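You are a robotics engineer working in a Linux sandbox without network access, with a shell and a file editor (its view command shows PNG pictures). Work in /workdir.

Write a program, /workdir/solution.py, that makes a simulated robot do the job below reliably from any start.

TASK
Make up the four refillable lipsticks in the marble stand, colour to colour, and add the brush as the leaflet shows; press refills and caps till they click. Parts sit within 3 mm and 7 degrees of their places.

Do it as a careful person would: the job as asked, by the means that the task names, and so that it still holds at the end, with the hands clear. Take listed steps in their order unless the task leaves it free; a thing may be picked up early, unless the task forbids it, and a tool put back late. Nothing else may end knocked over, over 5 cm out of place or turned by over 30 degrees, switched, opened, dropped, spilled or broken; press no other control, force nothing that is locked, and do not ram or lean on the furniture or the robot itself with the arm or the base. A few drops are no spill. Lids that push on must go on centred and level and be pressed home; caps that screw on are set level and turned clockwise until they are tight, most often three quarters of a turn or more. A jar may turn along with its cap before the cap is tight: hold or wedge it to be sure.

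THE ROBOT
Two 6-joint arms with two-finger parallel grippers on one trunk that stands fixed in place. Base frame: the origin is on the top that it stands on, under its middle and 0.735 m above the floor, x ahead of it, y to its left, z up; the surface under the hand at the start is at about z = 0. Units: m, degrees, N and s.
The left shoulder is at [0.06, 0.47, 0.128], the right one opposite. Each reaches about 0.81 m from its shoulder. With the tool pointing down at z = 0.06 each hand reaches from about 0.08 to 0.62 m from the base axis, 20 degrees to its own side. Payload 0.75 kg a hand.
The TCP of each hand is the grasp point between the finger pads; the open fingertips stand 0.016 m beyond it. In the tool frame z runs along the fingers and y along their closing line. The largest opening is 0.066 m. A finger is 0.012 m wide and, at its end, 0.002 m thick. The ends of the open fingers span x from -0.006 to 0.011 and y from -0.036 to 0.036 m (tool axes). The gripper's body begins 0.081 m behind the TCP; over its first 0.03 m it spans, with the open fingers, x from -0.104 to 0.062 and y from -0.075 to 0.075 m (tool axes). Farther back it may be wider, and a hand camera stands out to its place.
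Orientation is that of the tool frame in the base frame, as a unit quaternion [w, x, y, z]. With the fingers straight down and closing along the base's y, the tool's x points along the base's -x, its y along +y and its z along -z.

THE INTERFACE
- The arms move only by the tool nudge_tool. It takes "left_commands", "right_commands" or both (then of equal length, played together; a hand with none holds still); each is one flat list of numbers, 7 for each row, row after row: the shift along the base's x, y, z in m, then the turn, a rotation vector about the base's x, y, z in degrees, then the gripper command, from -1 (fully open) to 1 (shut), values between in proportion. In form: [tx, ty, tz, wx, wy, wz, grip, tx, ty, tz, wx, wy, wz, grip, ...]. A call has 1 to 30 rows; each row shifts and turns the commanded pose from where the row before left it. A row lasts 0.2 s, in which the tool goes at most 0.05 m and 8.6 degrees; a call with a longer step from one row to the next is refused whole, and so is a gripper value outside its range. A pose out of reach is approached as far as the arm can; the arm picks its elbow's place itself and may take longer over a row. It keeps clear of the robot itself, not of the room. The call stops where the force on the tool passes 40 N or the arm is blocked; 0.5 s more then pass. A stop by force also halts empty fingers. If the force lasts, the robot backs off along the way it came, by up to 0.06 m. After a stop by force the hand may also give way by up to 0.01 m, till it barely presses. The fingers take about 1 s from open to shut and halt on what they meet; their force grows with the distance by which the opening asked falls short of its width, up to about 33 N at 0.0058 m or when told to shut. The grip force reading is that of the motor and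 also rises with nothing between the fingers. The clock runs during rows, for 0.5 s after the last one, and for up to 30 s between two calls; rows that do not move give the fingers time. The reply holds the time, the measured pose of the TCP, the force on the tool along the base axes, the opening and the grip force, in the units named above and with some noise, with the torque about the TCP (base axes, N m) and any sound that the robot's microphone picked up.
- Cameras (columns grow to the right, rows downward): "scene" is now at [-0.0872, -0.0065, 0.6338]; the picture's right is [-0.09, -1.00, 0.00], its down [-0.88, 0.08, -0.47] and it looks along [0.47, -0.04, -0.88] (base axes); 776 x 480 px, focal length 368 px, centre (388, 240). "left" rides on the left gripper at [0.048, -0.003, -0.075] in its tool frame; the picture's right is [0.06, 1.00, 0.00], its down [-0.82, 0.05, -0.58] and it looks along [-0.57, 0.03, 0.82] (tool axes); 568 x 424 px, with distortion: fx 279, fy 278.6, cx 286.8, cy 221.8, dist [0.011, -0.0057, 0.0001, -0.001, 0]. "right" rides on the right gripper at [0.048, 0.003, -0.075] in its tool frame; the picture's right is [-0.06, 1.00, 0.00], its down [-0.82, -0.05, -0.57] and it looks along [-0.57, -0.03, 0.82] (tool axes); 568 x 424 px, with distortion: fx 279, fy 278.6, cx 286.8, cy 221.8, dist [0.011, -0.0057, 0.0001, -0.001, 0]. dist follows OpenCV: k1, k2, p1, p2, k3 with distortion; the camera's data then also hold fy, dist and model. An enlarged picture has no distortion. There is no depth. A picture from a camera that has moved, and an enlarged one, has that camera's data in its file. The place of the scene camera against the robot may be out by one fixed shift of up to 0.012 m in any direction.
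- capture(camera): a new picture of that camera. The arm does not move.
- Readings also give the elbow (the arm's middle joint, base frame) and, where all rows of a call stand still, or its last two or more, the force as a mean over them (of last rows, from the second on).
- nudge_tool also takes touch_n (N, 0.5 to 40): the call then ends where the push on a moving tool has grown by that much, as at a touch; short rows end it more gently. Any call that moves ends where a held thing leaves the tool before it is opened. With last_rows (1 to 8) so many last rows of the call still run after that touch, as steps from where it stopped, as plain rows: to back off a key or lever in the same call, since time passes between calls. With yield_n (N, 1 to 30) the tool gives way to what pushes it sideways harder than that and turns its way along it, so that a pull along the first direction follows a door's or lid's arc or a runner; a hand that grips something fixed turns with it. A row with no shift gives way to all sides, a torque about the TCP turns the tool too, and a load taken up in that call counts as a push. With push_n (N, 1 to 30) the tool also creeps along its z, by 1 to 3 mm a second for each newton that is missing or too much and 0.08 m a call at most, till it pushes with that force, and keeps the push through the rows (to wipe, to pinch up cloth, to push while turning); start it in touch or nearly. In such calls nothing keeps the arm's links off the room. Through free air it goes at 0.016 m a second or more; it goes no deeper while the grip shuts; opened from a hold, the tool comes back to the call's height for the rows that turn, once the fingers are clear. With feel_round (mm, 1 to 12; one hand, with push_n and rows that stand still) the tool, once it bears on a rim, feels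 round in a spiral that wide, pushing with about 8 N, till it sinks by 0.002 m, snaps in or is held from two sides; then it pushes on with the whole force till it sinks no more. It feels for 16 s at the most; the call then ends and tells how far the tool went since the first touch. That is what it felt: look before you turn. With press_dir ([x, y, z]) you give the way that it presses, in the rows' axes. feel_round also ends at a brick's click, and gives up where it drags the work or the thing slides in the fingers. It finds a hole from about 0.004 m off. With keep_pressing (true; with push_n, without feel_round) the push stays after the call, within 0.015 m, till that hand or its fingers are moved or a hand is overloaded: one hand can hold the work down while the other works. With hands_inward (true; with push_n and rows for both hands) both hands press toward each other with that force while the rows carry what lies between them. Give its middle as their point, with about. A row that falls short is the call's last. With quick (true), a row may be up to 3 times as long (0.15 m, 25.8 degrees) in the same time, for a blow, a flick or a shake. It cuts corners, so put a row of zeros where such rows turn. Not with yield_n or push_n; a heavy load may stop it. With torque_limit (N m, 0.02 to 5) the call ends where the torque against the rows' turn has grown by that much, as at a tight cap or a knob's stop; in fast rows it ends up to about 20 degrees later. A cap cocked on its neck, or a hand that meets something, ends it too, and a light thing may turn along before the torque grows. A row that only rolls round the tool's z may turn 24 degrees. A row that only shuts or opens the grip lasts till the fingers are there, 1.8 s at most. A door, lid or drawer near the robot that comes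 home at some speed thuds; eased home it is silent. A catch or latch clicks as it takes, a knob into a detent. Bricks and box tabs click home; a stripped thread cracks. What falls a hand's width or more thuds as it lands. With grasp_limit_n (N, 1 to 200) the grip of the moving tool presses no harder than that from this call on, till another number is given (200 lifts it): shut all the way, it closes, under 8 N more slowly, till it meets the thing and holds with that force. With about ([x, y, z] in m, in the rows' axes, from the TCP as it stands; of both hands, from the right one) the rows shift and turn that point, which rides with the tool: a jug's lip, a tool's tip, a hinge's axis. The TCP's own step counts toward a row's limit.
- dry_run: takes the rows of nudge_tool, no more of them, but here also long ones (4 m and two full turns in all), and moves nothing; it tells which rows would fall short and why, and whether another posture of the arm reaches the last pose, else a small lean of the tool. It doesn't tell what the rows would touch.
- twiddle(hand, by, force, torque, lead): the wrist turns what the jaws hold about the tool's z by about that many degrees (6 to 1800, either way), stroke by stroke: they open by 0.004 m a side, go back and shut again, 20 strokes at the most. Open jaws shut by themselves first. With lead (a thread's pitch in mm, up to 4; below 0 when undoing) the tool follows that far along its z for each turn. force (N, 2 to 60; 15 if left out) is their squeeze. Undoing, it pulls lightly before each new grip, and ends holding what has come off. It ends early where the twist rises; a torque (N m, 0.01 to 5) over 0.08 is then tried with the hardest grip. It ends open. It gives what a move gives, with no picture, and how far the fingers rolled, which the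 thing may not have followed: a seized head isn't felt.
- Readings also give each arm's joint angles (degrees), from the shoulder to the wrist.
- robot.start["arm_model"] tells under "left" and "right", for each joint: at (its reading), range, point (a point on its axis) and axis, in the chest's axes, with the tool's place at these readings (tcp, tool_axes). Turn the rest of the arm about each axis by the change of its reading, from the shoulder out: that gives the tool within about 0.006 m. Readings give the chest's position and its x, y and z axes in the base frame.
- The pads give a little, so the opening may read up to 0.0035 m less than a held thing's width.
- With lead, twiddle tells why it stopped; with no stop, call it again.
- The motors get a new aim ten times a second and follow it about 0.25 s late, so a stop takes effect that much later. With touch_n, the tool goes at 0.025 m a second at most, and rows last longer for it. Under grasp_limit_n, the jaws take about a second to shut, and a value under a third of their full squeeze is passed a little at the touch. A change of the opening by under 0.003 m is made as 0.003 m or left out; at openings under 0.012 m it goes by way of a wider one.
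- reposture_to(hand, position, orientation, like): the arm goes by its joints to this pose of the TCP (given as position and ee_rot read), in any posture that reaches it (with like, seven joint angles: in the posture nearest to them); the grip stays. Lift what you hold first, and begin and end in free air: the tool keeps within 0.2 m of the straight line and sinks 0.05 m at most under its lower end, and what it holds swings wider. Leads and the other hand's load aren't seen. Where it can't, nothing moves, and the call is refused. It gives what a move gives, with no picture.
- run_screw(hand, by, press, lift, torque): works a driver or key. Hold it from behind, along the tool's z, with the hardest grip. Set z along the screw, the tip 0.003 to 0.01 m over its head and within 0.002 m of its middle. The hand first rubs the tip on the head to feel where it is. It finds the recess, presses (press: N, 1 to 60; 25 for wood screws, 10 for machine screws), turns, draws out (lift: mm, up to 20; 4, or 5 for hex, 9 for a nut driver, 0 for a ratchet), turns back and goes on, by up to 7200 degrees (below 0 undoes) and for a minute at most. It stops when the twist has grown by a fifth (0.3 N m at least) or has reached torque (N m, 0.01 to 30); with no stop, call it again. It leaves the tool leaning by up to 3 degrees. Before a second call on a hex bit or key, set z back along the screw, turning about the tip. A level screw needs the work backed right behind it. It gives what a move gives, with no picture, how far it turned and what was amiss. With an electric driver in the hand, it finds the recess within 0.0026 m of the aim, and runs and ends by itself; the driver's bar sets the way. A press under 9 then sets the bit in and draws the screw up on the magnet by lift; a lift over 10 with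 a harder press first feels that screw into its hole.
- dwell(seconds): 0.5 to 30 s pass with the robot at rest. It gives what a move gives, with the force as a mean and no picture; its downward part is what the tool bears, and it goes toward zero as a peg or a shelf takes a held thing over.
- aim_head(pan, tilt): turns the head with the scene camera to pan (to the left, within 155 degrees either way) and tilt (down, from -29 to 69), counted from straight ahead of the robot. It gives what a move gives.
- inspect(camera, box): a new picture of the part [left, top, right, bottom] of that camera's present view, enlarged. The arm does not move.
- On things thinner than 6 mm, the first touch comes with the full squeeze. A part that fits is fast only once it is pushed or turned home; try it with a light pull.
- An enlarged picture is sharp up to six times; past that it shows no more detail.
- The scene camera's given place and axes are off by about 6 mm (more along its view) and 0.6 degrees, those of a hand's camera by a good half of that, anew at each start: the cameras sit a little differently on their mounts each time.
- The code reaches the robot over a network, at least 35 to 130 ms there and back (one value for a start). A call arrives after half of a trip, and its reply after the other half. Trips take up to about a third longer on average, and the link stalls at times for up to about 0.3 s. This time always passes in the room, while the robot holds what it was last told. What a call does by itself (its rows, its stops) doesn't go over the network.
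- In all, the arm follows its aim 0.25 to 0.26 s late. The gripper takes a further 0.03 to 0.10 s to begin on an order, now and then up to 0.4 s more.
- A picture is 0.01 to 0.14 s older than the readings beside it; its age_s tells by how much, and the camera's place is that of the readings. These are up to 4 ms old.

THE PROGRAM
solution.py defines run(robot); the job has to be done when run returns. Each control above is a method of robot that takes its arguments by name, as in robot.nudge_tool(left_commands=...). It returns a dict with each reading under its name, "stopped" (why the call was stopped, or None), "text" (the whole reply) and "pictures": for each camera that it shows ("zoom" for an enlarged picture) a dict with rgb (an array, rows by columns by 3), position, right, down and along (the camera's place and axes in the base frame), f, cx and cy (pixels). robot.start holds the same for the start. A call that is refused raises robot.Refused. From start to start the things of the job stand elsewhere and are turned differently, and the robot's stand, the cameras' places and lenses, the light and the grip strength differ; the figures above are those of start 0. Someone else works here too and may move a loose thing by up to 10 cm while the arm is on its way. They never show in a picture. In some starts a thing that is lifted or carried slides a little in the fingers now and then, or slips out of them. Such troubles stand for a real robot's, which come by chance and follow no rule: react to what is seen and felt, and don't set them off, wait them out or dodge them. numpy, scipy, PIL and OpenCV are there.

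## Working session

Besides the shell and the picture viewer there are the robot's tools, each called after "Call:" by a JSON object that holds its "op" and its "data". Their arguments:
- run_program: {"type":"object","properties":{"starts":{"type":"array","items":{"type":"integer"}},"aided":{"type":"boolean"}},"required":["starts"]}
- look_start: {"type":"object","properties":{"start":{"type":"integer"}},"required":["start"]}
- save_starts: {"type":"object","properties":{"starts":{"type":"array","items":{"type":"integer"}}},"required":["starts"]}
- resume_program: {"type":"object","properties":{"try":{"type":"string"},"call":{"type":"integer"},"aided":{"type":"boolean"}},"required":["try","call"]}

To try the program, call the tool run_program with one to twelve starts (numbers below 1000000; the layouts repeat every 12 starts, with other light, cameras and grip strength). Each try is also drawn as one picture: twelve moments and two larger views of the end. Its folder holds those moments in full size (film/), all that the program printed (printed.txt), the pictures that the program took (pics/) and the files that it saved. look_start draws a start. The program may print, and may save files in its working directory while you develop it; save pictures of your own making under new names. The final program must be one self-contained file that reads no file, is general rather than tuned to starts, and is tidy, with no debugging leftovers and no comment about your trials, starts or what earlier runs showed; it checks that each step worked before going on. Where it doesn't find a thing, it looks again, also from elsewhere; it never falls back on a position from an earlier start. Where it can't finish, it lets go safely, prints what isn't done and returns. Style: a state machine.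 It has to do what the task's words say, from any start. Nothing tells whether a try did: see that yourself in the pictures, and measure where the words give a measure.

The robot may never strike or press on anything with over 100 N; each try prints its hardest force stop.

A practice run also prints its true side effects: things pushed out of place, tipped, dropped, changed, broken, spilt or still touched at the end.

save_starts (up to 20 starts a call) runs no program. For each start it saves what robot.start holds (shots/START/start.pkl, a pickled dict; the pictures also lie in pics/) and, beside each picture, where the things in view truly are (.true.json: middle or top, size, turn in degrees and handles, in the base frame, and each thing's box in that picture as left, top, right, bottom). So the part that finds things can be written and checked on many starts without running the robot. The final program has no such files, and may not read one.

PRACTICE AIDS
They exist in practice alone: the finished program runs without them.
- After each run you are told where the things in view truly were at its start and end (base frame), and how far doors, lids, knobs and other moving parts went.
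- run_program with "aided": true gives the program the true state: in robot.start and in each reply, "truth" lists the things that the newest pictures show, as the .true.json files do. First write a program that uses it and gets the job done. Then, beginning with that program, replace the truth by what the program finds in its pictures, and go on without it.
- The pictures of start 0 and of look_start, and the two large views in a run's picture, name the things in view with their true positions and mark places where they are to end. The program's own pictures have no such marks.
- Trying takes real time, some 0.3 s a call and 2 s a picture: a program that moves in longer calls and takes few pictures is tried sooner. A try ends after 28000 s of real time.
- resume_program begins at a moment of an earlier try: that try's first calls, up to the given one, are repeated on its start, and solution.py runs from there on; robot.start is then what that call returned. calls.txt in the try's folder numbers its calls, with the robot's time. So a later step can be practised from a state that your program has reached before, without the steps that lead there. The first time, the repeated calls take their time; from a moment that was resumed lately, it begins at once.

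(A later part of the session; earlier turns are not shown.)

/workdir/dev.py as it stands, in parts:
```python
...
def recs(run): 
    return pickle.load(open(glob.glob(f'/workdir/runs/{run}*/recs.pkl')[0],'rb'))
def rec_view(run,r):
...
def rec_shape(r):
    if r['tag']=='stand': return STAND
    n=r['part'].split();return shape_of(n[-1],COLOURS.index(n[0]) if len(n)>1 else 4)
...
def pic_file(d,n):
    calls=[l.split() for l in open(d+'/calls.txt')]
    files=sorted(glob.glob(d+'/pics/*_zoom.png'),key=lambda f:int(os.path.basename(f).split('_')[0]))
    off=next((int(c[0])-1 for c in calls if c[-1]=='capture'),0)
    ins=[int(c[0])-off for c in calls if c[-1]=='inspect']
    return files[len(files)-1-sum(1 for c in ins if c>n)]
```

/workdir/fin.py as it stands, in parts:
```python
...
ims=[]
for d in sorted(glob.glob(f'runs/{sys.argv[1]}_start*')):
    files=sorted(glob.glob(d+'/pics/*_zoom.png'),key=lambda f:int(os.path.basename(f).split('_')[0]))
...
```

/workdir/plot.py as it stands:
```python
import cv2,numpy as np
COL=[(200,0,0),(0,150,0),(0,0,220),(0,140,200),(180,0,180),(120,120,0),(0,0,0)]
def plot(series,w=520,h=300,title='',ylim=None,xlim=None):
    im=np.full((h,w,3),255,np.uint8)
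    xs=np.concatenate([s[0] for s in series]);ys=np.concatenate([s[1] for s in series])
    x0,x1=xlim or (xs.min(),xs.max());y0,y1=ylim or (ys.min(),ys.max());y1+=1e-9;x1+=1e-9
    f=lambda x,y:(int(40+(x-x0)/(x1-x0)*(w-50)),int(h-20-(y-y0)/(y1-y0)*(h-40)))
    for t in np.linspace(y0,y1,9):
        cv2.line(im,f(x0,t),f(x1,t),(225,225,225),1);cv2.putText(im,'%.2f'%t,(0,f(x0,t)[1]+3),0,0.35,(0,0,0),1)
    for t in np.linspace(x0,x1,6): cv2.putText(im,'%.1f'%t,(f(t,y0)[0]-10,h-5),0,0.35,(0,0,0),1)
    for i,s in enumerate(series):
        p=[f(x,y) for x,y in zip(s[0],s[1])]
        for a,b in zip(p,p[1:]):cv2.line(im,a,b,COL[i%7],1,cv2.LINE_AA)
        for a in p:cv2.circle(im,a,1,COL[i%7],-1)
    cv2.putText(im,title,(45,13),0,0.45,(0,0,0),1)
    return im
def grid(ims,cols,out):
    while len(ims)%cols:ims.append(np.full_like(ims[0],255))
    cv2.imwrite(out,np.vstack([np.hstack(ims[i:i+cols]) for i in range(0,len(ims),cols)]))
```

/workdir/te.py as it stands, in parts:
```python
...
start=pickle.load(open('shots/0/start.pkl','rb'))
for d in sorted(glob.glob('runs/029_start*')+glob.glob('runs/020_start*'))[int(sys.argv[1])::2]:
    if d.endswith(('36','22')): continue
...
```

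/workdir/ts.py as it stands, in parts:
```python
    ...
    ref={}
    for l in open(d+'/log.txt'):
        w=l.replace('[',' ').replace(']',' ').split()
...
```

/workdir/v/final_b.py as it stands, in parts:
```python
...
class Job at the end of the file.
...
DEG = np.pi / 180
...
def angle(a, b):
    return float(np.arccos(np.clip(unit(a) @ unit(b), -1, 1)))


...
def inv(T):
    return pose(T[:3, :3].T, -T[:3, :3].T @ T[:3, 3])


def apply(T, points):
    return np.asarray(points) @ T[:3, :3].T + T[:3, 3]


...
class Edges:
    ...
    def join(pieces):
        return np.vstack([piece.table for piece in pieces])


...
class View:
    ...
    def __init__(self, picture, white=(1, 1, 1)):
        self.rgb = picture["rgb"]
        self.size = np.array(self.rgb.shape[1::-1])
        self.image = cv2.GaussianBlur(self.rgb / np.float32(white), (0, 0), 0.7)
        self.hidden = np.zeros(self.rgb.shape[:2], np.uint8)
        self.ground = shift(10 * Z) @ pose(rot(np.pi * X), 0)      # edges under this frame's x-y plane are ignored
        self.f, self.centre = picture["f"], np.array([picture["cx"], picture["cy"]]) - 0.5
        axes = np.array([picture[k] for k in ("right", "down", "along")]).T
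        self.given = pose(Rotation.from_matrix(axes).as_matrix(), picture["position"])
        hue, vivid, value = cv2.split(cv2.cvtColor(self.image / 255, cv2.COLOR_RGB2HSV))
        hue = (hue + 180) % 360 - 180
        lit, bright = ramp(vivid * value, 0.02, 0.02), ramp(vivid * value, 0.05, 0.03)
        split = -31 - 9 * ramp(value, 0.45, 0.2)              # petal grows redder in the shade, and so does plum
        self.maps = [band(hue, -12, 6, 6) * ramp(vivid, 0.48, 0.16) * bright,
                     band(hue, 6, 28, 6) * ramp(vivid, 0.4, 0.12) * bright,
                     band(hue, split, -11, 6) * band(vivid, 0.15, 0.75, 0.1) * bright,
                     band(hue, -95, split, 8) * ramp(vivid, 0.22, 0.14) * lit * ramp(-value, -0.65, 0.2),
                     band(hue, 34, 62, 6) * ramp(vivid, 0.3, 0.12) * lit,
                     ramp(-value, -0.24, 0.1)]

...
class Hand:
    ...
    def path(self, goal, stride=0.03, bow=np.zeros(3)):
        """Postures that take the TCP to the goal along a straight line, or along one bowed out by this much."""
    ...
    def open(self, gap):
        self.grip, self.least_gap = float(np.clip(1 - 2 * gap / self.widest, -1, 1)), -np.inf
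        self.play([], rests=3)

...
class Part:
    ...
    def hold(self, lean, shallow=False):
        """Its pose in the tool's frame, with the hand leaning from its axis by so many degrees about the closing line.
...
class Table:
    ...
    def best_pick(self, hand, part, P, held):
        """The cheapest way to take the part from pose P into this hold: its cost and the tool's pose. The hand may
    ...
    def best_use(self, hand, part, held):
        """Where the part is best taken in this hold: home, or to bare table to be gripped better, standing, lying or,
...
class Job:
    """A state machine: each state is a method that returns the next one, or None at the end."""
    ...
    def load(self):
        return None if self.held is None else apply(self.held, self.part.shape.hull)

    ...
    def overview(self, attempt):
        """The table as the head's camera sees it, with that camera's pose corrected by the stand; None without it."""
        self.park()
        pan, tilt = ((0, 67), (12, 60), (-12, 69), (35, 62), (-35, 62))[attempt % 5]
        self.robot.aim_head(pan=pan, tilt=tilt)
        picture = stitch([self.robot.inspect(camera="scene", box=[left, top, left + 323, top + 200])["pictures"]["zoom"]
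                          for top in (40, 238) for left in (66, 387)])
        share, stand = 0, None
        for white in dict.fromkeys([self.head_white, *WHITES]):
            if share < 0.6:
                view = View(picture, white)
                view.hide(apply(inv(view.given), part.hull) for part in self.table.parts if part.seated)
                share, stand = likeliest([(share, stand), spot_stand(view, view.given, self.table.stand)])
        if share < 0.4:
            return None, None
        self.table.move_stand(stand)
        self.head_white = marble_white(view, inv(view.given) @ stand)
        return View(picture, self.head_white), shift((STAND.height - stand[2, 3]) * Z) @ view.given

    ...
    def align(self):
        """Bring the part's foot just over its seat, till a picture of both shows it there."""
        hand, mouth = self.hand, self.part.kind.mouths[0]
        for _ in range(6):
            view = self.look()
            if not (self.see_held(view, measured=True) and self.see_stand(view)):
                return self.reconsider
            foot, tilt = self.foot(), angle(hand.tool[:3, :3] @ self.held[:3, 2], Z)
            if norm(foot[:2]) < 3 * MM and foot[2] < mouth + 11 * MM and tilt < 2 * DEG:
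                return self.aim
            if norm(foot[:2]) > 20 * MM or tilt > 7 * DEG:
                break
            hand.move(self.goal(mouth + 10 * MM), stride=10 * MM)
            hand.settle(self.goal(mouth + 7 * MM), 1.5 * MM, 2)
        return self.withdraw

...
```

View /workdir/v/m.png

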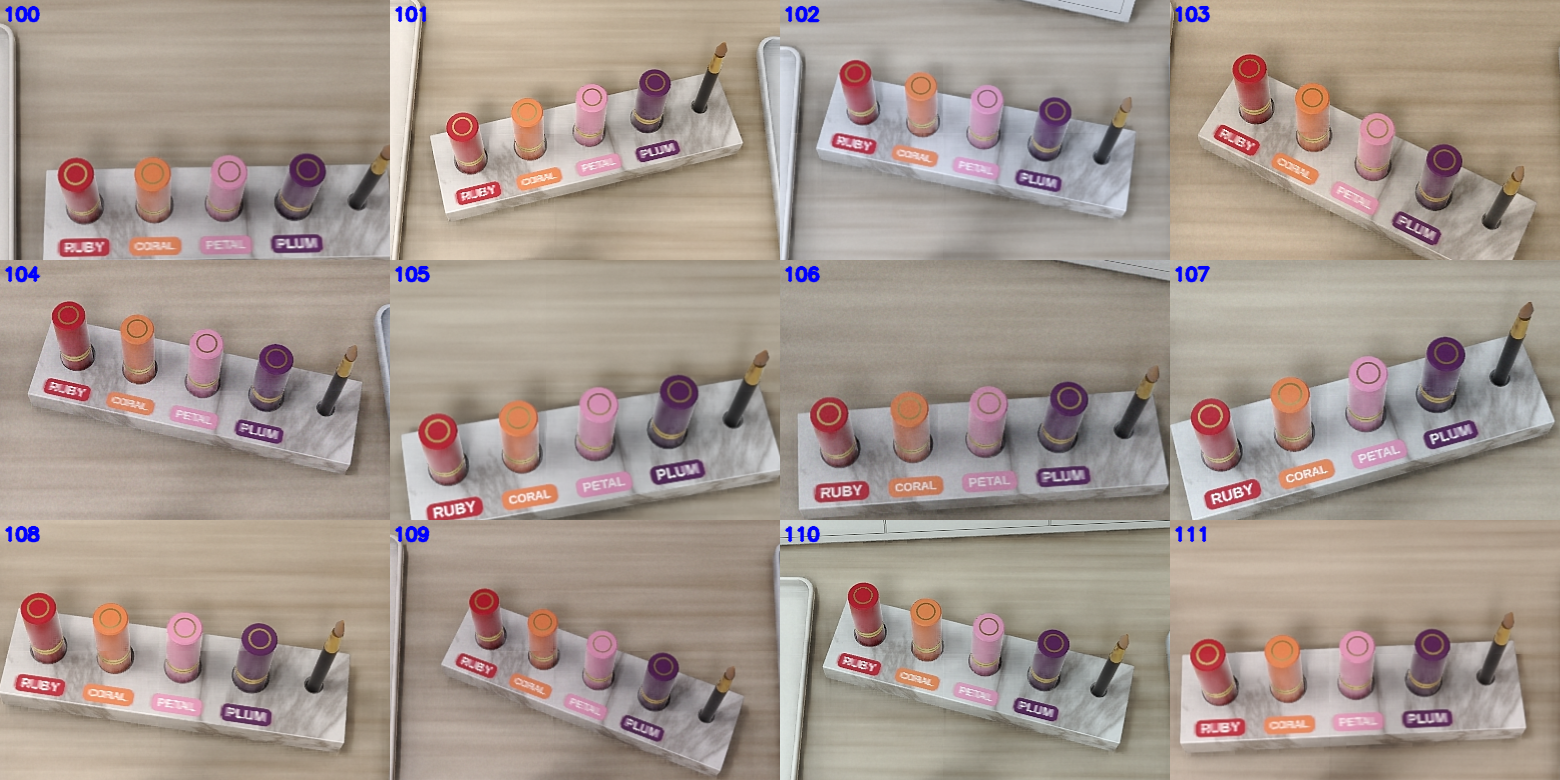

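View /workdir/runs/030_start104/film.png

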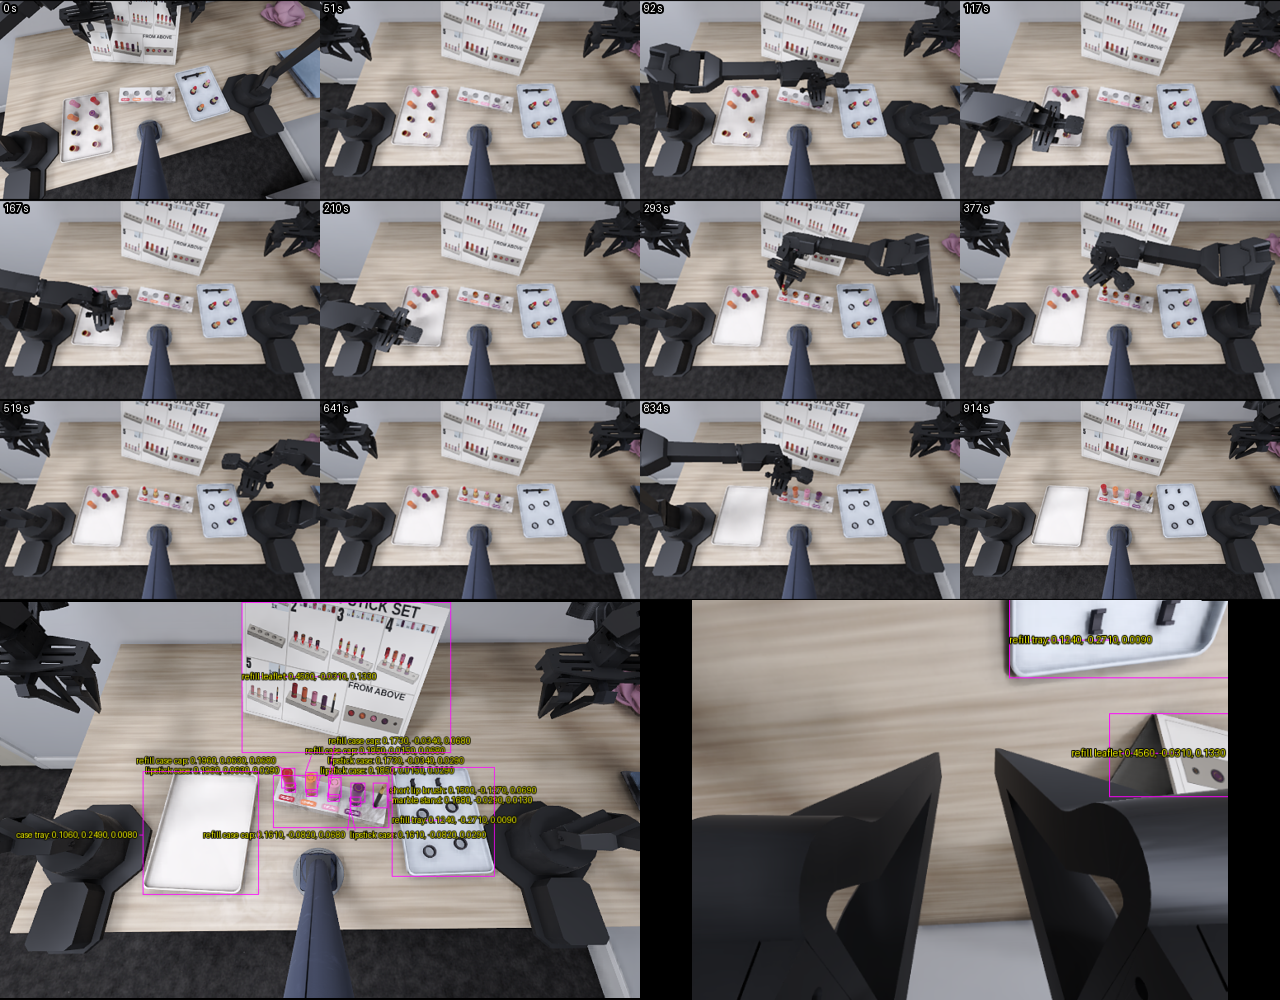

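```bash
cd /workdir; cat > fin2.py <<'EOF'
from dev import *
ims=[]
for d in sorted(glob.glob(f'runs/{sys.argv[1]}_start*')):
    files=sorted(glob.glob(d+'/pics/*_zoom.png'),key=lambda f:int(os.path.basename(f).split('_')[0]))
    J=[json.load(open(f[:-4]+'.json')) for f in files]
    code=''.join('H' if j['position'][2]>0.55 else 'L' if j['position'][1]>0.14 else 'R' if j['position'][1]<-0.17 else 's' for j in J)
    print(d[-3:],code)
    import re
    m=[m for m in re.finditer('s[H]*LL',code) if code[10:m.start()].count('R')>=8][0]
    im=cv2.resize(cv2.imread(files[m.start()]),(390,291),interpolation=cv2.INTER_AREA)
    cv2.putText(im,d.split('start')[1],(3,285),0,0.6,(0,255,255),2,cv2.LINE_AA); ims.append(im)
grid(ims,4,'v/m.png')
EOF
OMP_NUM_THREADS=1 python3 fin2.py 030
```

```text
100 LRHHHHssLLLsssLLLsssLLLsssLLLsssRRRsssRRRsssRRRsssRRRsssLLLsssLLLsssLLLsssLLLsssRRRssssssRHHHH
101 LRHHHHssLLLsssLLLsssLLLsssLLLsssRRRsssRRRsssRRRsssRRRsssLLLsssLLLsssLLLsssLLLsssRRRsRRHHHH
102 LRHHHHssLLLsssLLLsssLLLsssLLLsssRRRsssRRRsssRRRsssRRRsssLLLssLLLsssLLLsssLLLsssRRRssRHHHH
103 LRHHHHssLLLsssLLLsssLLLsssLLLsssRRRsssRRRsssRRRsssRRRsssLLLssLLLsssLLLsssLLLsssRRRsssHHHH
104 LRHHHHssLLLsssLLLsssLLLsssLLLsssRRRsssssssssssssssssssRRRsssRRRsssRRRsssLHHHHLLLLssLLLsssLLLsssLLLsssRRRssRHHHH
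105 LRHHHHssLLLsssLLLsssLLLsssLLLsssRRRsssRRRsssRRRsssRRRsssLLLsssLLLsssLLLsssLLLsssRRRssRHHHH
106 LRHHHHsssLLLsssLLLsssLLLsssLLLsssRRRsssRRRsssRRRsssRRRsssLLLssLLLsssLLLsssLLLsssRRRssRHHHH
107 LRHHHHssLLLsssLLLsssLLLsssLLLsssRRRsssRRRsssRRRsssRRRsssLLLssLLLsssLLLsssLLLsssRRRssRHHHH
108 LRHHHHssLLLsssLLLsssLLLsssLLLsssRRRsssRRRsssRRRsssRRRsssLLLssLLLsssLLLsssLLLsssRRRssssHHHH
109 LRHHHHssLHHHHLLLLsssLLLsssLLLsssLLLssssssRRRsssRRRsssRRRsssRRRsssLLLssLLLsssLLLsssLLLsssRRRssRHHHH
110 LRHHHHssLLLsssLLLsssLLLsssLLLsssRRRsssRRRsssRRRsssRRRsssLLLssLLLsssLLLsssLLLsssRRRsssssRHHHH
111 LRHHHHssLLLsssLLLsssLLLsssLLLsssRRRssssssRRRsssRRRsssRRRsssLLLsssLLLsssLLLsssLLLsssRRRsssHHHH
```

View /workdir/v/m.png

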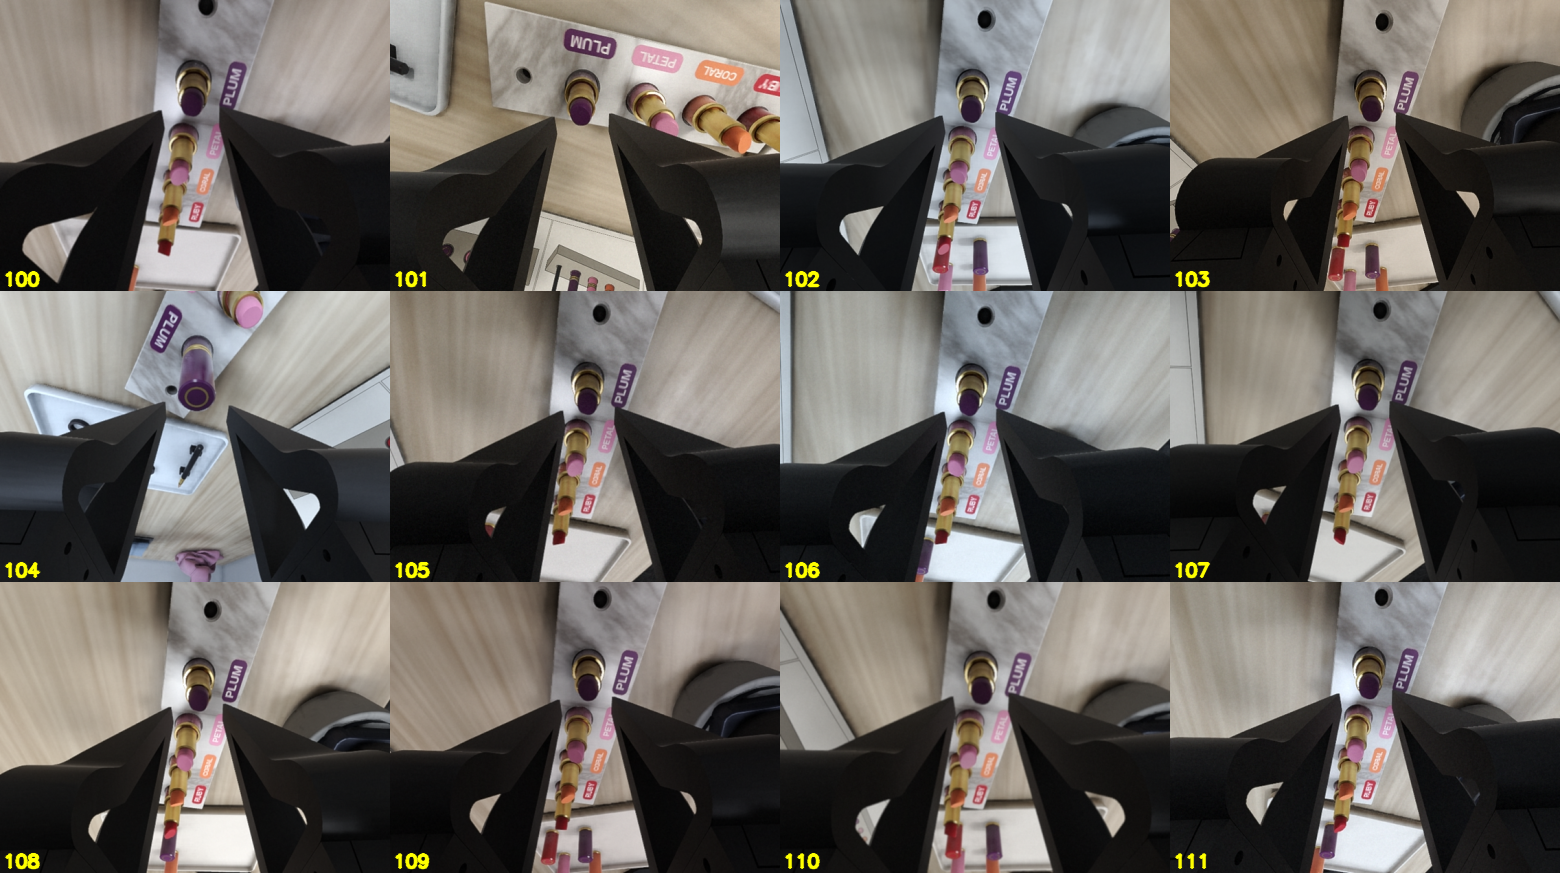

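```bash
cd /workdir; cat > fin3.py <<'EOF'
from dev import *
def F(k): return sorted(glob.glob(f'runs/030_start{k}/pics/*_zoom.png'),key=lambda f:int(os.path.basename(f).split('_')[0]))
ims=[]
def add(k,i):
    im=cv2.resize(cv2.imread(F(k)[i]),(310,231),interpolation=cv2.INTER_AREA)
    cv2.putText(im,f'{k} {i} {os.path.basename(F(k)[i])[:3]}',(3,225),0,0.5,(0,255,255),1,cv2.LINE_AA); ims.append(im)
for i in range(34,54): add(104,i)
for i in (71,72,77): add(104,i)
for i in (8,13): add(109,i)
grid(ims,5,'v/m.png')
EOF
OMP_NUM_THREADS=1 python3 fin3.py; awk '$1>=165 && $1<=300' runs/030_start104/calls.txt | awk '{printf "%s:%s%s ", $1,$2,($4=="inspect"?"*":"")}'
```

```text
165:272.2 166:272.3* 167:273.9 168:275.1 169:276.1 170:277.1 171:278.1 172:279.2 173:280.4 174:281.4 175:282.6 176:283.6 177:284.6 178:285.9 179:287.1 180:288.2 181:289.2 182:290.4 183:291.4 184:292.6 185:293.7 186:294.9 187:296.1 188:297.3 189:298.5 190:299.6 191:300.8 192:302.6 193:319.4 194:320.6 195:322.3 196:323.9 197:325.3 198:326.7 199:326.8* 200:329.1 201:335.8 202:337.8 203:337.9* 204:339.9 205:340.9 206:341.9 207:341.9* 208:343.7 209:344.7 210:344.7* 211:348.6 212:349.7 213:349.8* 214:353.0 215:353.1* 216:357.0 217:358.0 218:359.0 219:359.1* 220:362.6 221:363.6 222:363.7* 223:365.9 224:367.1 225:367.2* 226:369.3 227:369.4* 228:375.4 229:376.6 230:376.7* 231:381.4 232:381.5* 233:384.2 234:385.2 235:385.3* 236:387.1 237:388.2 238:389.2 239:390.4 240:391.6 241:392.8 242:394.0 243:395.1 244:396.9 245:402.5 246:403.7 247:405.5 248:407.3 249:408.6 250:409.8 251:409.9* 252:418.6 253:421.0 254:421.1* 255:423.3 256:424.3 257:424.4* 258:426.2 259:427.4 260:428.6 261:429.7 262:430.9 263:432.1 264:433.3 265:434.4 266:435.6 267:436.8 268:438.0 269:439.2 270:440.4 271:441.6 272:442.7 273:443.9 274:445.1 275:446.3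 276:448.1 277:450.3 278:452.2 279:452.3* 280:454.8 281:456.0 282:460.7 283:462.1 284:462.1* 285:464.0 286:464.1* 287:466.3 288:467.2 289:468.2 290:469.6 291:471.0 292:472.6 293:472.6* 294:474.6 295:480.0 296:480.1* 297:482.7 298:483.7 299:483.8* 300:485.5 
```

View /workdir/v/m.png

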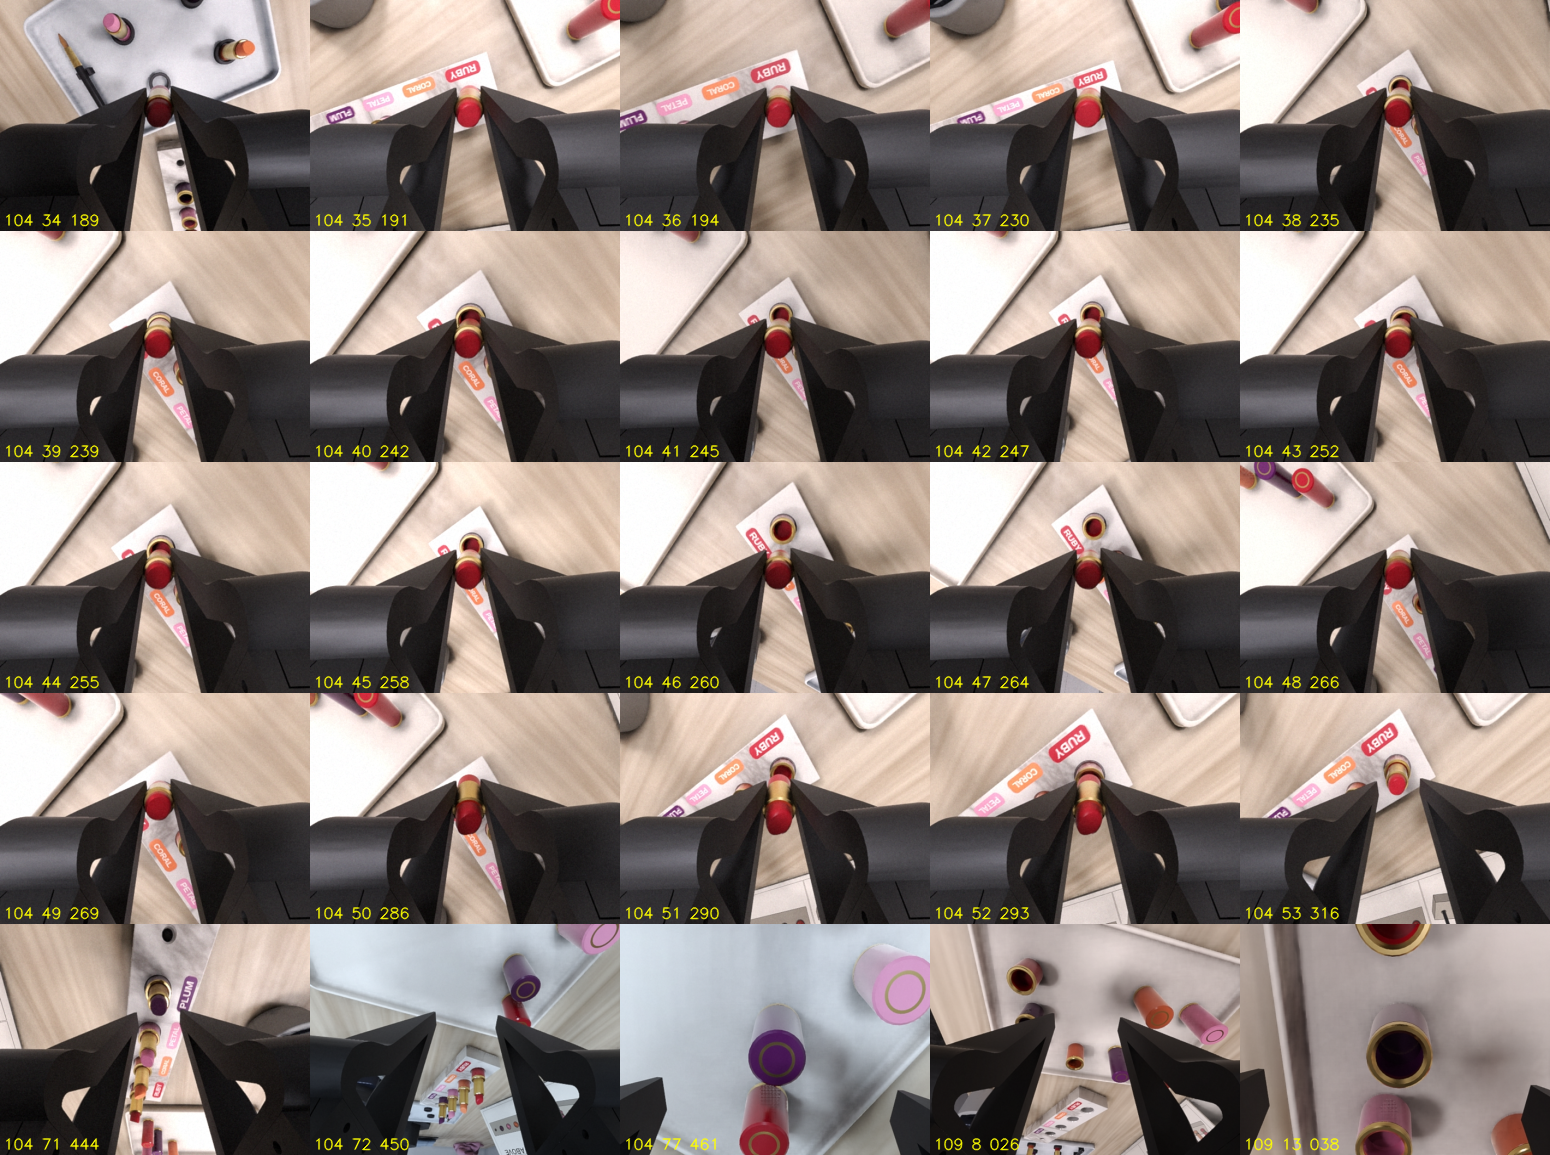

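```bash
cd /workdir; cp solution.py v/final_b.py; cat > ln.py <<'EOF'
from dev import *
import collections
rows=[]
for d in sorted(glob.glob('runs/019_start*')+glob.glob('runs/020_start*')+glob.glob('runs/029_start*')+glob.glob('runs/021_start*')):
    L=[l.split() for l in open(d+'/log.txt')]
    R=[r for r in pickle.load(open(d+'/recs.pkl','rb')) if r['tag']=='held']
    plans=[(int(w[0]),w) for w in L if len(w)>3 and w[2]=='plan']+[(10**9,None)]
    for (n,w),(m,_) in zip(plans,plans[1:]):
        rs=[r for r in R if n<r['n']<=m]
        if not rs or w[-1]=='None': continue
        kind=w[w.index('cost')-1]; T=rs[0]['T']
        sh=rec_shape(rs[0]); a=angle(apply(T,0.3*sh.length*Z),-T[:3,2])/DEG
        ev=[x for x in L if len(x)>2 and x[0].isdigit() and n<int(x[0])<=m]
        blocked=sum(x[2]=='BLOCKED' for x in ev); back=sum(x[2]=='withdraw' for x in ev); corr=sum(x[2]=='corrected' for x in ev)
        over=[x for x in ev if x[2]=='over']
        q2=float(' '.join(over[0][3:]).strip('[]').split()[2]) if over else 0
        rows.append((kind,int(w[-1]),round(a),blocked,back,corr,q2,d[5:],w[3],w[-3]))
for kind in ('case','refill','cap','brush'):
    g=collections.defaultdict(list)
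    for r in rows:
        if r[0]==kind: g[(r[1],r[2]//5*5)].append(r)
    for k in sorted(g): print(kind,'lean %d view %d'%k,'n',len(g[k]),'blocked',sum(r[3]>0 for r in g[k]),'withdrawn',sum(r[4]>0 for r in g[k]),'corr %.1f'%np.mean([r[5] for r in g[k]]),'elbow %.0f'%np.mean([r[6] for r in g[k]]))
for r in rows:
    if r[3] or r[4]: print(r)
EOF
OMP_NUM_THREADS=1 python3 ln.py
```

```text
case lean 0 view 5 n 1 blocked 0 withdrawn 1 corr 0.0 elbow 76
case lean 0 view 20 n 6 blocked 0 withdrawn 0 corr 2.2 elbow 81
case lean 0 view 25 n 53 blocked 1 withdrawn 1 corr 2.1 elbow 85
case lean 0 view 30 n 55 blocked 0 withdrawn 0 corr 2.7 elbow 80
case lean 0 view 35 n 2 blocked 0 withdrawn 0 corr 5.5 elbow 85
case lean 7 view 5 n 2 blocked 2 withdrawn 0 corr 2.0 elbow 65
case lean 7 view 20 n 1 blocked 0 withdrawn 0 corr 1.0 elbow 64
case lean 7 view 25 n 1 blocked 0 withdrawn 0 corr 4.0 elbow 52
case lean 7 view 30 n 10 blocked 0 withdrawn 0 corr 2.1 elbow 57
case lean 7 view 35 n 22 blocked 0 withdrawn 0 corr 2.4 elbow 63
case lean 14 view 35 n 4 blocked 0 withdrawn 0 corr 6.5 elbow 59
case lean 43 view 0 n 1 blocked 0 withdrawn 1 corr 0.0 elbow 76
case lean 50 view 20 n 1 blocked 0 withdrawn 0 corr 0.0 elbow 0
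case lean 137 view 105 n 1 blocked 0 withdrawn 1 corr 0.0 elbow 0
refill lean 0 view 20 n 90 blocked 1 withdrawn 2 corr 2.4 elbow 74
refill lean 0 view 25 n 24 blocked 1 withdrawn 0 corr 2.8 elbow 82
refill lean 7 view 15 n 9 blocked 0 withdrawn 0 corr 2.2 elbow 52
refill lean 7 view 25 n 11 blocked 1 withdrawn 0 corr 3.1 elbow 51
refill lean 7 view 30 n 7 blocked 0 withdrawn 0 corr 1.3 elbow 53
refill lean 14 view 5 n 1 blocked 1 withdrawn 1 corr 16.0 elbow 66
refill lean 14 view 10 n 8 blocked 0 withdrawn 0 corr 3.0 elbow 57
refill lean 14 view 35 n 4 blocked 0 withdrawn 0 corr 1.2 elbow 61
refill lean 43 view 10 n 2 blocked 0 withdrawn 0 corr 3.0 elbow 57
refill lean 90 view 55 n 1 blocked 0 withdrawn 0 corr 0.0 elbow 0
cap lean 0 view 20 n 11 blocked 0 withdrawn 0 corr 3.0 elbow 72
cap lean 0 view 25 n 97 blocked 3 withdrawn 0 corr 2.6 elbow 76
cap lean 7 view 15 n 3 blocked 0 withdrawn 0 corr 3.7 elbow 73
cap lean 7 view 20 n 2 blocked 0 withdrawn 0 corr 2.5 elbow 69
cap lean 7 view 25 n 1 blocked 0 withdrawn 0 corr 3.0 elbow 99
cap lean 7 view 30 n 10 blocked 0 withdrawn 0 corr 3.7 elbow 47
cap lean 14 view 5 n 1 blocked 0 withdrawn 0 corr 9.0 elbow 64
cap lean 14 view 10 n 1 blocked 0 withdrawn 0 corr 2.0 elbow 52
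cap lean 14 view 35 n 27 blocked 6 withdrawn 2 corr 4.6 elbow 56
cap lean 14 view 40 n 1 blocked 0 withdrawn 0 corr 4.0 elbow 59
brush lean 55 view 15 n 7 blocked 5 withdrawn 6 corr 6.4 elbow 110
brush lean 55 view 20 n 35 blocked 2 withdrawn 2 corr 3.1 elbow 123
brush lean 60 view 15 n 1 blocked 1 withdrawn 1 corr 16.0 elbow 129
brush lean 60 view 25 n 1 blocked 0 withdrawn 0 corr 0.0 elbow 0
brush lean 60 view 35 n 1 blocked 0 withdrawn 0 corr 0.0 elbow 0
brush lean 90 view 105 n 1 blocked 0 withdrawn 1 corr 0.0 elbow 125
brush lean 90 view 110 n 1 blocked 0 withdrawn 1 corr 0.0 elbow 116
('refill', 0, 25, 1, 0, 2, 80.5, '019_start1', 'petal', 'right')
('case', 7, 7, 1, 0, 4, 67.7, '019_start4', 'coral', 'left')
('cap', 14, 36, 2, 1, 10, 51.5, '019_start5', 'plum', 'left')
('brush', 55, 19, 1, 1, 16, 129.0, '019_start6', 'brush', 'right')
('brush', 55, 19, 1, 1, 4, 126.4, '019_start7', 'brush', 'right')
('cap', 14, 36, 1, 0, 12, 51.5, '019_start9', 'plum', 'left')
('brush', 55, 19, 1, 1, 11, 126.2, '020_start14', 'brush', 'right')
('case', 7, 7, 1, 0, 0, 61.6, '020_start16', 'coral', 'left')
('cap', 0, 25, 1, 0, 4, 57.3, '020_start20', 'petal', 'left')
('brush', 55, 18, 0, 4, 1, 138.3, '020_start21', 'brush', 'right')
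('refill', 7, 28, 1, 0, 9, 45.4, '020_start23', 'ruby', 'right')
('brush', 60, 18, 1, 1, 16, 128.9, '021_start24', 'brush', 'right')
('case', 43, 1, 0, 1, 0, 75.5, '021_start27', 'coral', 'left')
('refill', 0, 22, 0, 2, 11, 56.2, '021_start27', 'coral', 'right')
('brush', 90, 110, 0, 4, 0, 116.5, '021_start27', 'brush', 'right')
('brush', 55, 23, 2, 2, 9, 134.2, '021_start27', 'brush', 'right')
('case', 0, 27, 1, 1, 5, 97.3, '021_start28', 'ruby', 'left')
('cap', 14, 38, 1, 0, 3, 57.3, '021_start28', 'plum', 'left')
('cap', 0, 26, 1, 0, 7, 60.1, '021_start28', 'petal', 'left')
('case', 0, 6, 0, 1, 0, 76.4, '021_start30', 'plum', 'right')
('refill', 0, 24, 2, 1, 4, 76.2, '021_start30', 'petal', 'right')
('cap', 14, 37, 1, 1, 9, 58.2, '021_start30', 'plum', 'left')
('brush', 55, 24, 1, 1, 4, 136.2, '021_start30', 'brush', 'right')
('case', 137, 107, 0, 7, 0, 0, '021_start31', 'ruby', 'right')
('brush', 90, 105, 0, 2, 0, 125.4, '021_start31', 'brush', 'right')
('brush', 55, 19, 1, 1, 5, 124.1, '021_start31', 'brush', 'right')
('cap', 0, 28, 1, 0, 2, 56.7, '029_start32', 'petal', 'left')
('cap', 14, 39, 1, 0, 1, 52.2, '029_start33', 'plum', 'left')
('refill', 14, 5, 2, 1, 16, 65.5, '029_start35', 'ruby', 'right')
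('brush', 55, 17, 1, 1, 8, 126.8, '029_start38', 'brush', 'right')
('cap', 14, 38, 1, 0, 13, 55.9, '029_start40', 'plum', 'left')
```

```bash
cd /workdir; cat > pl.py <<'EOF'
from dev import *
import types,dev
dev.log=lambda *a,**k:None
start=pickle.load(open('shots/0/start.pkl','rb'))
robot=types.SimpleNamespace(start=start)
for d in sorted(glob.glob('runs/029_start*')+glob.glob('runs/020_start12'))[int(sys.argv[1])::2]:
    if d.endswith('36'): continue
    R=[r for r in pickle.load(open(d+'/recs.pkl','rb')) if r['tag']=='part']
    job=Job(robot); t=job.table; s=d[-2:]
    for name in ('ruby refill','coral refill','plum cap','plum case'):
        r=next(r for r in R if r['part']==name); t.stand=r['stand']
        for p,(n,P,seated) in zip(t.parts,r['parts']): p.pose,p.seated=P,seated
        part=next(p for p in t.parts if p.name==name); t.due=[part]
        hand=next(h for h in t.hands if h.name==r['hand'])
        s+=' | '+name[:2]+name.split()[1][:3]
        for lean in (-14,-7,0,7,14):
            held=part.hold(lean); c=(lean/30)**2+t.best_pick(hand,part,part.pose,held)[0]+t.best_use(hand,part,held)[0]
            s+=' %.2f'%c
    print(s,flush=True)
p=Part('refill',0)
print([round(angle(apply(p.hold(l),0.3*p.shape.length*Z)-inv(job.table.hands[1].mount)[:3,3],-p.hold(l)[:3,2])/DEG) for l in (-14,-7,0,7,14,28,43,50,60)])
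EOF
export OMP_NUM_THREADS=1; (timeout 500 python3 pl.py 0 > v/a.txt 2>&1 &) ; timeout 500 python3 pl.py 1 > v/b.txt 2>&1; sleep 10; sort v/a.txt v/b.txt
```

```text
12 | ruref 0.79 1.42 5.00 1.66 0.83 | coref 0.51 0.28 0.27 0.31 0.42 | plcap 0.43 0.27 0.45 0.41 0.51 | plcas 0.83 0.52 0.46 0.61 0.75
32 | ruref 0.65 0.65 1.26 0.76 0.75 | coref 0.42 0.22 0.11 0.17 0.35 | plcap 0.56 0.98 5.20 1.06 0.68 | plcas 0.88 0.76 2.51 1.01 0.89
33 | ruref 0.66 0.47 0.64 0.57 0.76 | coref 0.59 0.18 0.08 0.13 0.32 | plcap 0.51 0.67 3.12 0.73 0.63 | plcas 0.85 0.62 1.22 0.86 0.84
34 | ruref 0.61 0.51 0.66 0.55 0.70 | coref 0.40 0.19 0.09 0.13 0.32 | plcap 0.55 0.79 4.95 0.79 0.65 | plcas 0.89 0.63 1.38 0.87 0.89
35 | ruref 0.61 0.59 1.07 0.79 0.79 | coref 0.39 0.16 0.07 0.18 0.36 | plcap 0.40 0.39 0.97 0.54 0.53 | plcas 0.91 0.54 0.75 0.71 0.79
37 | ruref 0.58 0.53 0.95 0.54 0.51 | coref 0.54 0.24 0.14 0.18 0.33 | plcap 0.53 0.66 4.88 0.76 0.61 | plcas 0.74 0.64 1.37 0.86 0.85
38 | ruref 0.65 0.67 1.36 0.79 0.73 | coref 0.52 0.22 0.12 0.18 0.36 | plcap 0.53 0.61 2.86 0.78 0.64 | plcas 0.75 0.60 1.19 0.82 0.83
39 | ruref 0.75 0.95 5.00 1.12 0.88 | coref 0.39 0.19 0.15 0.25 0.39 | plcap 0.43 0.35 0.59 0.45 0.50 | plcas 1.01 0.55 0.53 0.65 0.77
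40 | ruref 0.65 0.53 0.67 0.53 0.59 | coref 0.64 0.27 0.10 0.14 0.33 | plcap 0.54 0.71 2.79 0.73 0.63 | plcas 0.82 0.60 1.19 0.84 0.87
42 | ruref 0.59 0.41 0.40 0.32 0.42 | coref 0.42 0.22 0.11 0.15 0.31 | plcap 0.76 5.07 5.39 4.00 0.98 | plcas 0.89 1.40 5.15 1.70 1.05
[36, 31, 25, 20, 14, 4, 13, 19, 28]
```

```bash
cd /workdir && cmp solution.py v/final_b.py && echo same && wc solution.py && python3 lint.py; python3 -m py_compile solution.py && echo compiles; grep -nE "open\(|pickle|np\.load|imread|imwrite|truth|\.save\(" solution.py | head; ls
```

```text
same
 1767 11898 91833 solution.py
defs used once: []
unused edges {'eye'}
top unused []
compiles
936:    def open(self, gap):
1324:        self.hand.open(self.part.width + 10 * MM)
1523:        hand.open(hand.widest)
1553:        hand.open(part.opening)
1745:            hand.open(hand.gap + 10 * MM)
__pycache__
al.py
an1.py
an2.py
an3.py
an4.py
an5.py
an6.py
an7.py
an8.py
an9.py
ba.py
base0.py
bl.py
bp.py
bp2.py
br.py
br2.py
br3.py
br4.py
br5.py
bri.py
build.sh
cal1.py
cal2.py
cal3.py
cb.py
ck.py
col.py
cs.py
dev.py
dl.sh
e.py
e2.py
ed.py
fin.py
fin2.py
fin3.py
final.sh
fr.py
fr2.py
hid.pkl
hs.py
hs2.py
iv.py
jo.py
kf.py
kin0.py
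lg.sh
lint.py
ln.py
mont.py
mv.py
ov.py
pics
pl.py
plot.py
pu.py
pz.py
q.py
rc.py
rf.py
runs
sh2.py
shots
show.py
solution.py
src
ss.py
st.py
standfits.pkl
start0
sv.py
t.py
t2.py
t3.py
t4.py
tb.py
te.py
tr.py
ts.py
v
vis0.py
wb.py
wb2.py
wb3.py
```

```bash
cd /workdir && sed -n 1,60p solution.py; grep -nE "#" solution.py | grep -iE "start [0-9]|trial|earlier run|debug|todo|run 0" | head
```

```text
"""Makes up four refillable lipsticks in the marble stand and adds the brush.

The leaflet's order is kept: cases, refills, caps, brush. The head's camera finds the stand and the parts. A hand's
camera then leads the fingers to each part, measures how it is held and brings it over its socket; the stand, seen in
the same picture, corrects the arm's readings. Refills and caps are pressed till they click. The state machine is the
class Job at the end of the file.
"""
import copy
import itertools
from collections import namedtuple

import cv2
import numpy as np
from scipy.linalg import block_diag
from scipy.ndimage import gaussian_filter1d, maximum_filter
from scipy.spatial.transform import Rotation

MM = 0.001
DEG = np.pi / 180
X, Y, Z = np.eye(3)


# ---------------------------------------------------------------- geometry

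def unit(v):
    v = np.asarray(v, float)
    return v / np.maximum(np.linalg.norm(v, axis=-1, keepdims=True), 1e-12)


def norm(v):
    return float(np.linalg.norm(v))


def rot(vector):
    return Rotation.from_rotvec(vector).as_matrix()


def rotvec(R):
    return Rotation.from_matrix(R).as_rotvec()


def angle(a, b):
    return float(np.arccos(np.clip(unit(a) @ unit(b), -1, 1)))


def swing(a, b):
    """The least rotation that takes direction a to direction b."""
    axis = np.cross(a, b)
    if norm(axis) < 1e-9:
        axis = np.cross(a, X if abs(unit(a)[0]) < 0.9 else Y)
    return rot(unit(axis) * angle(a, b))


def pose(R, p):
    T = np.eye(4)
    T[:3, :3], T[:3, 3] = R, p
    return T


def shift(p):
```

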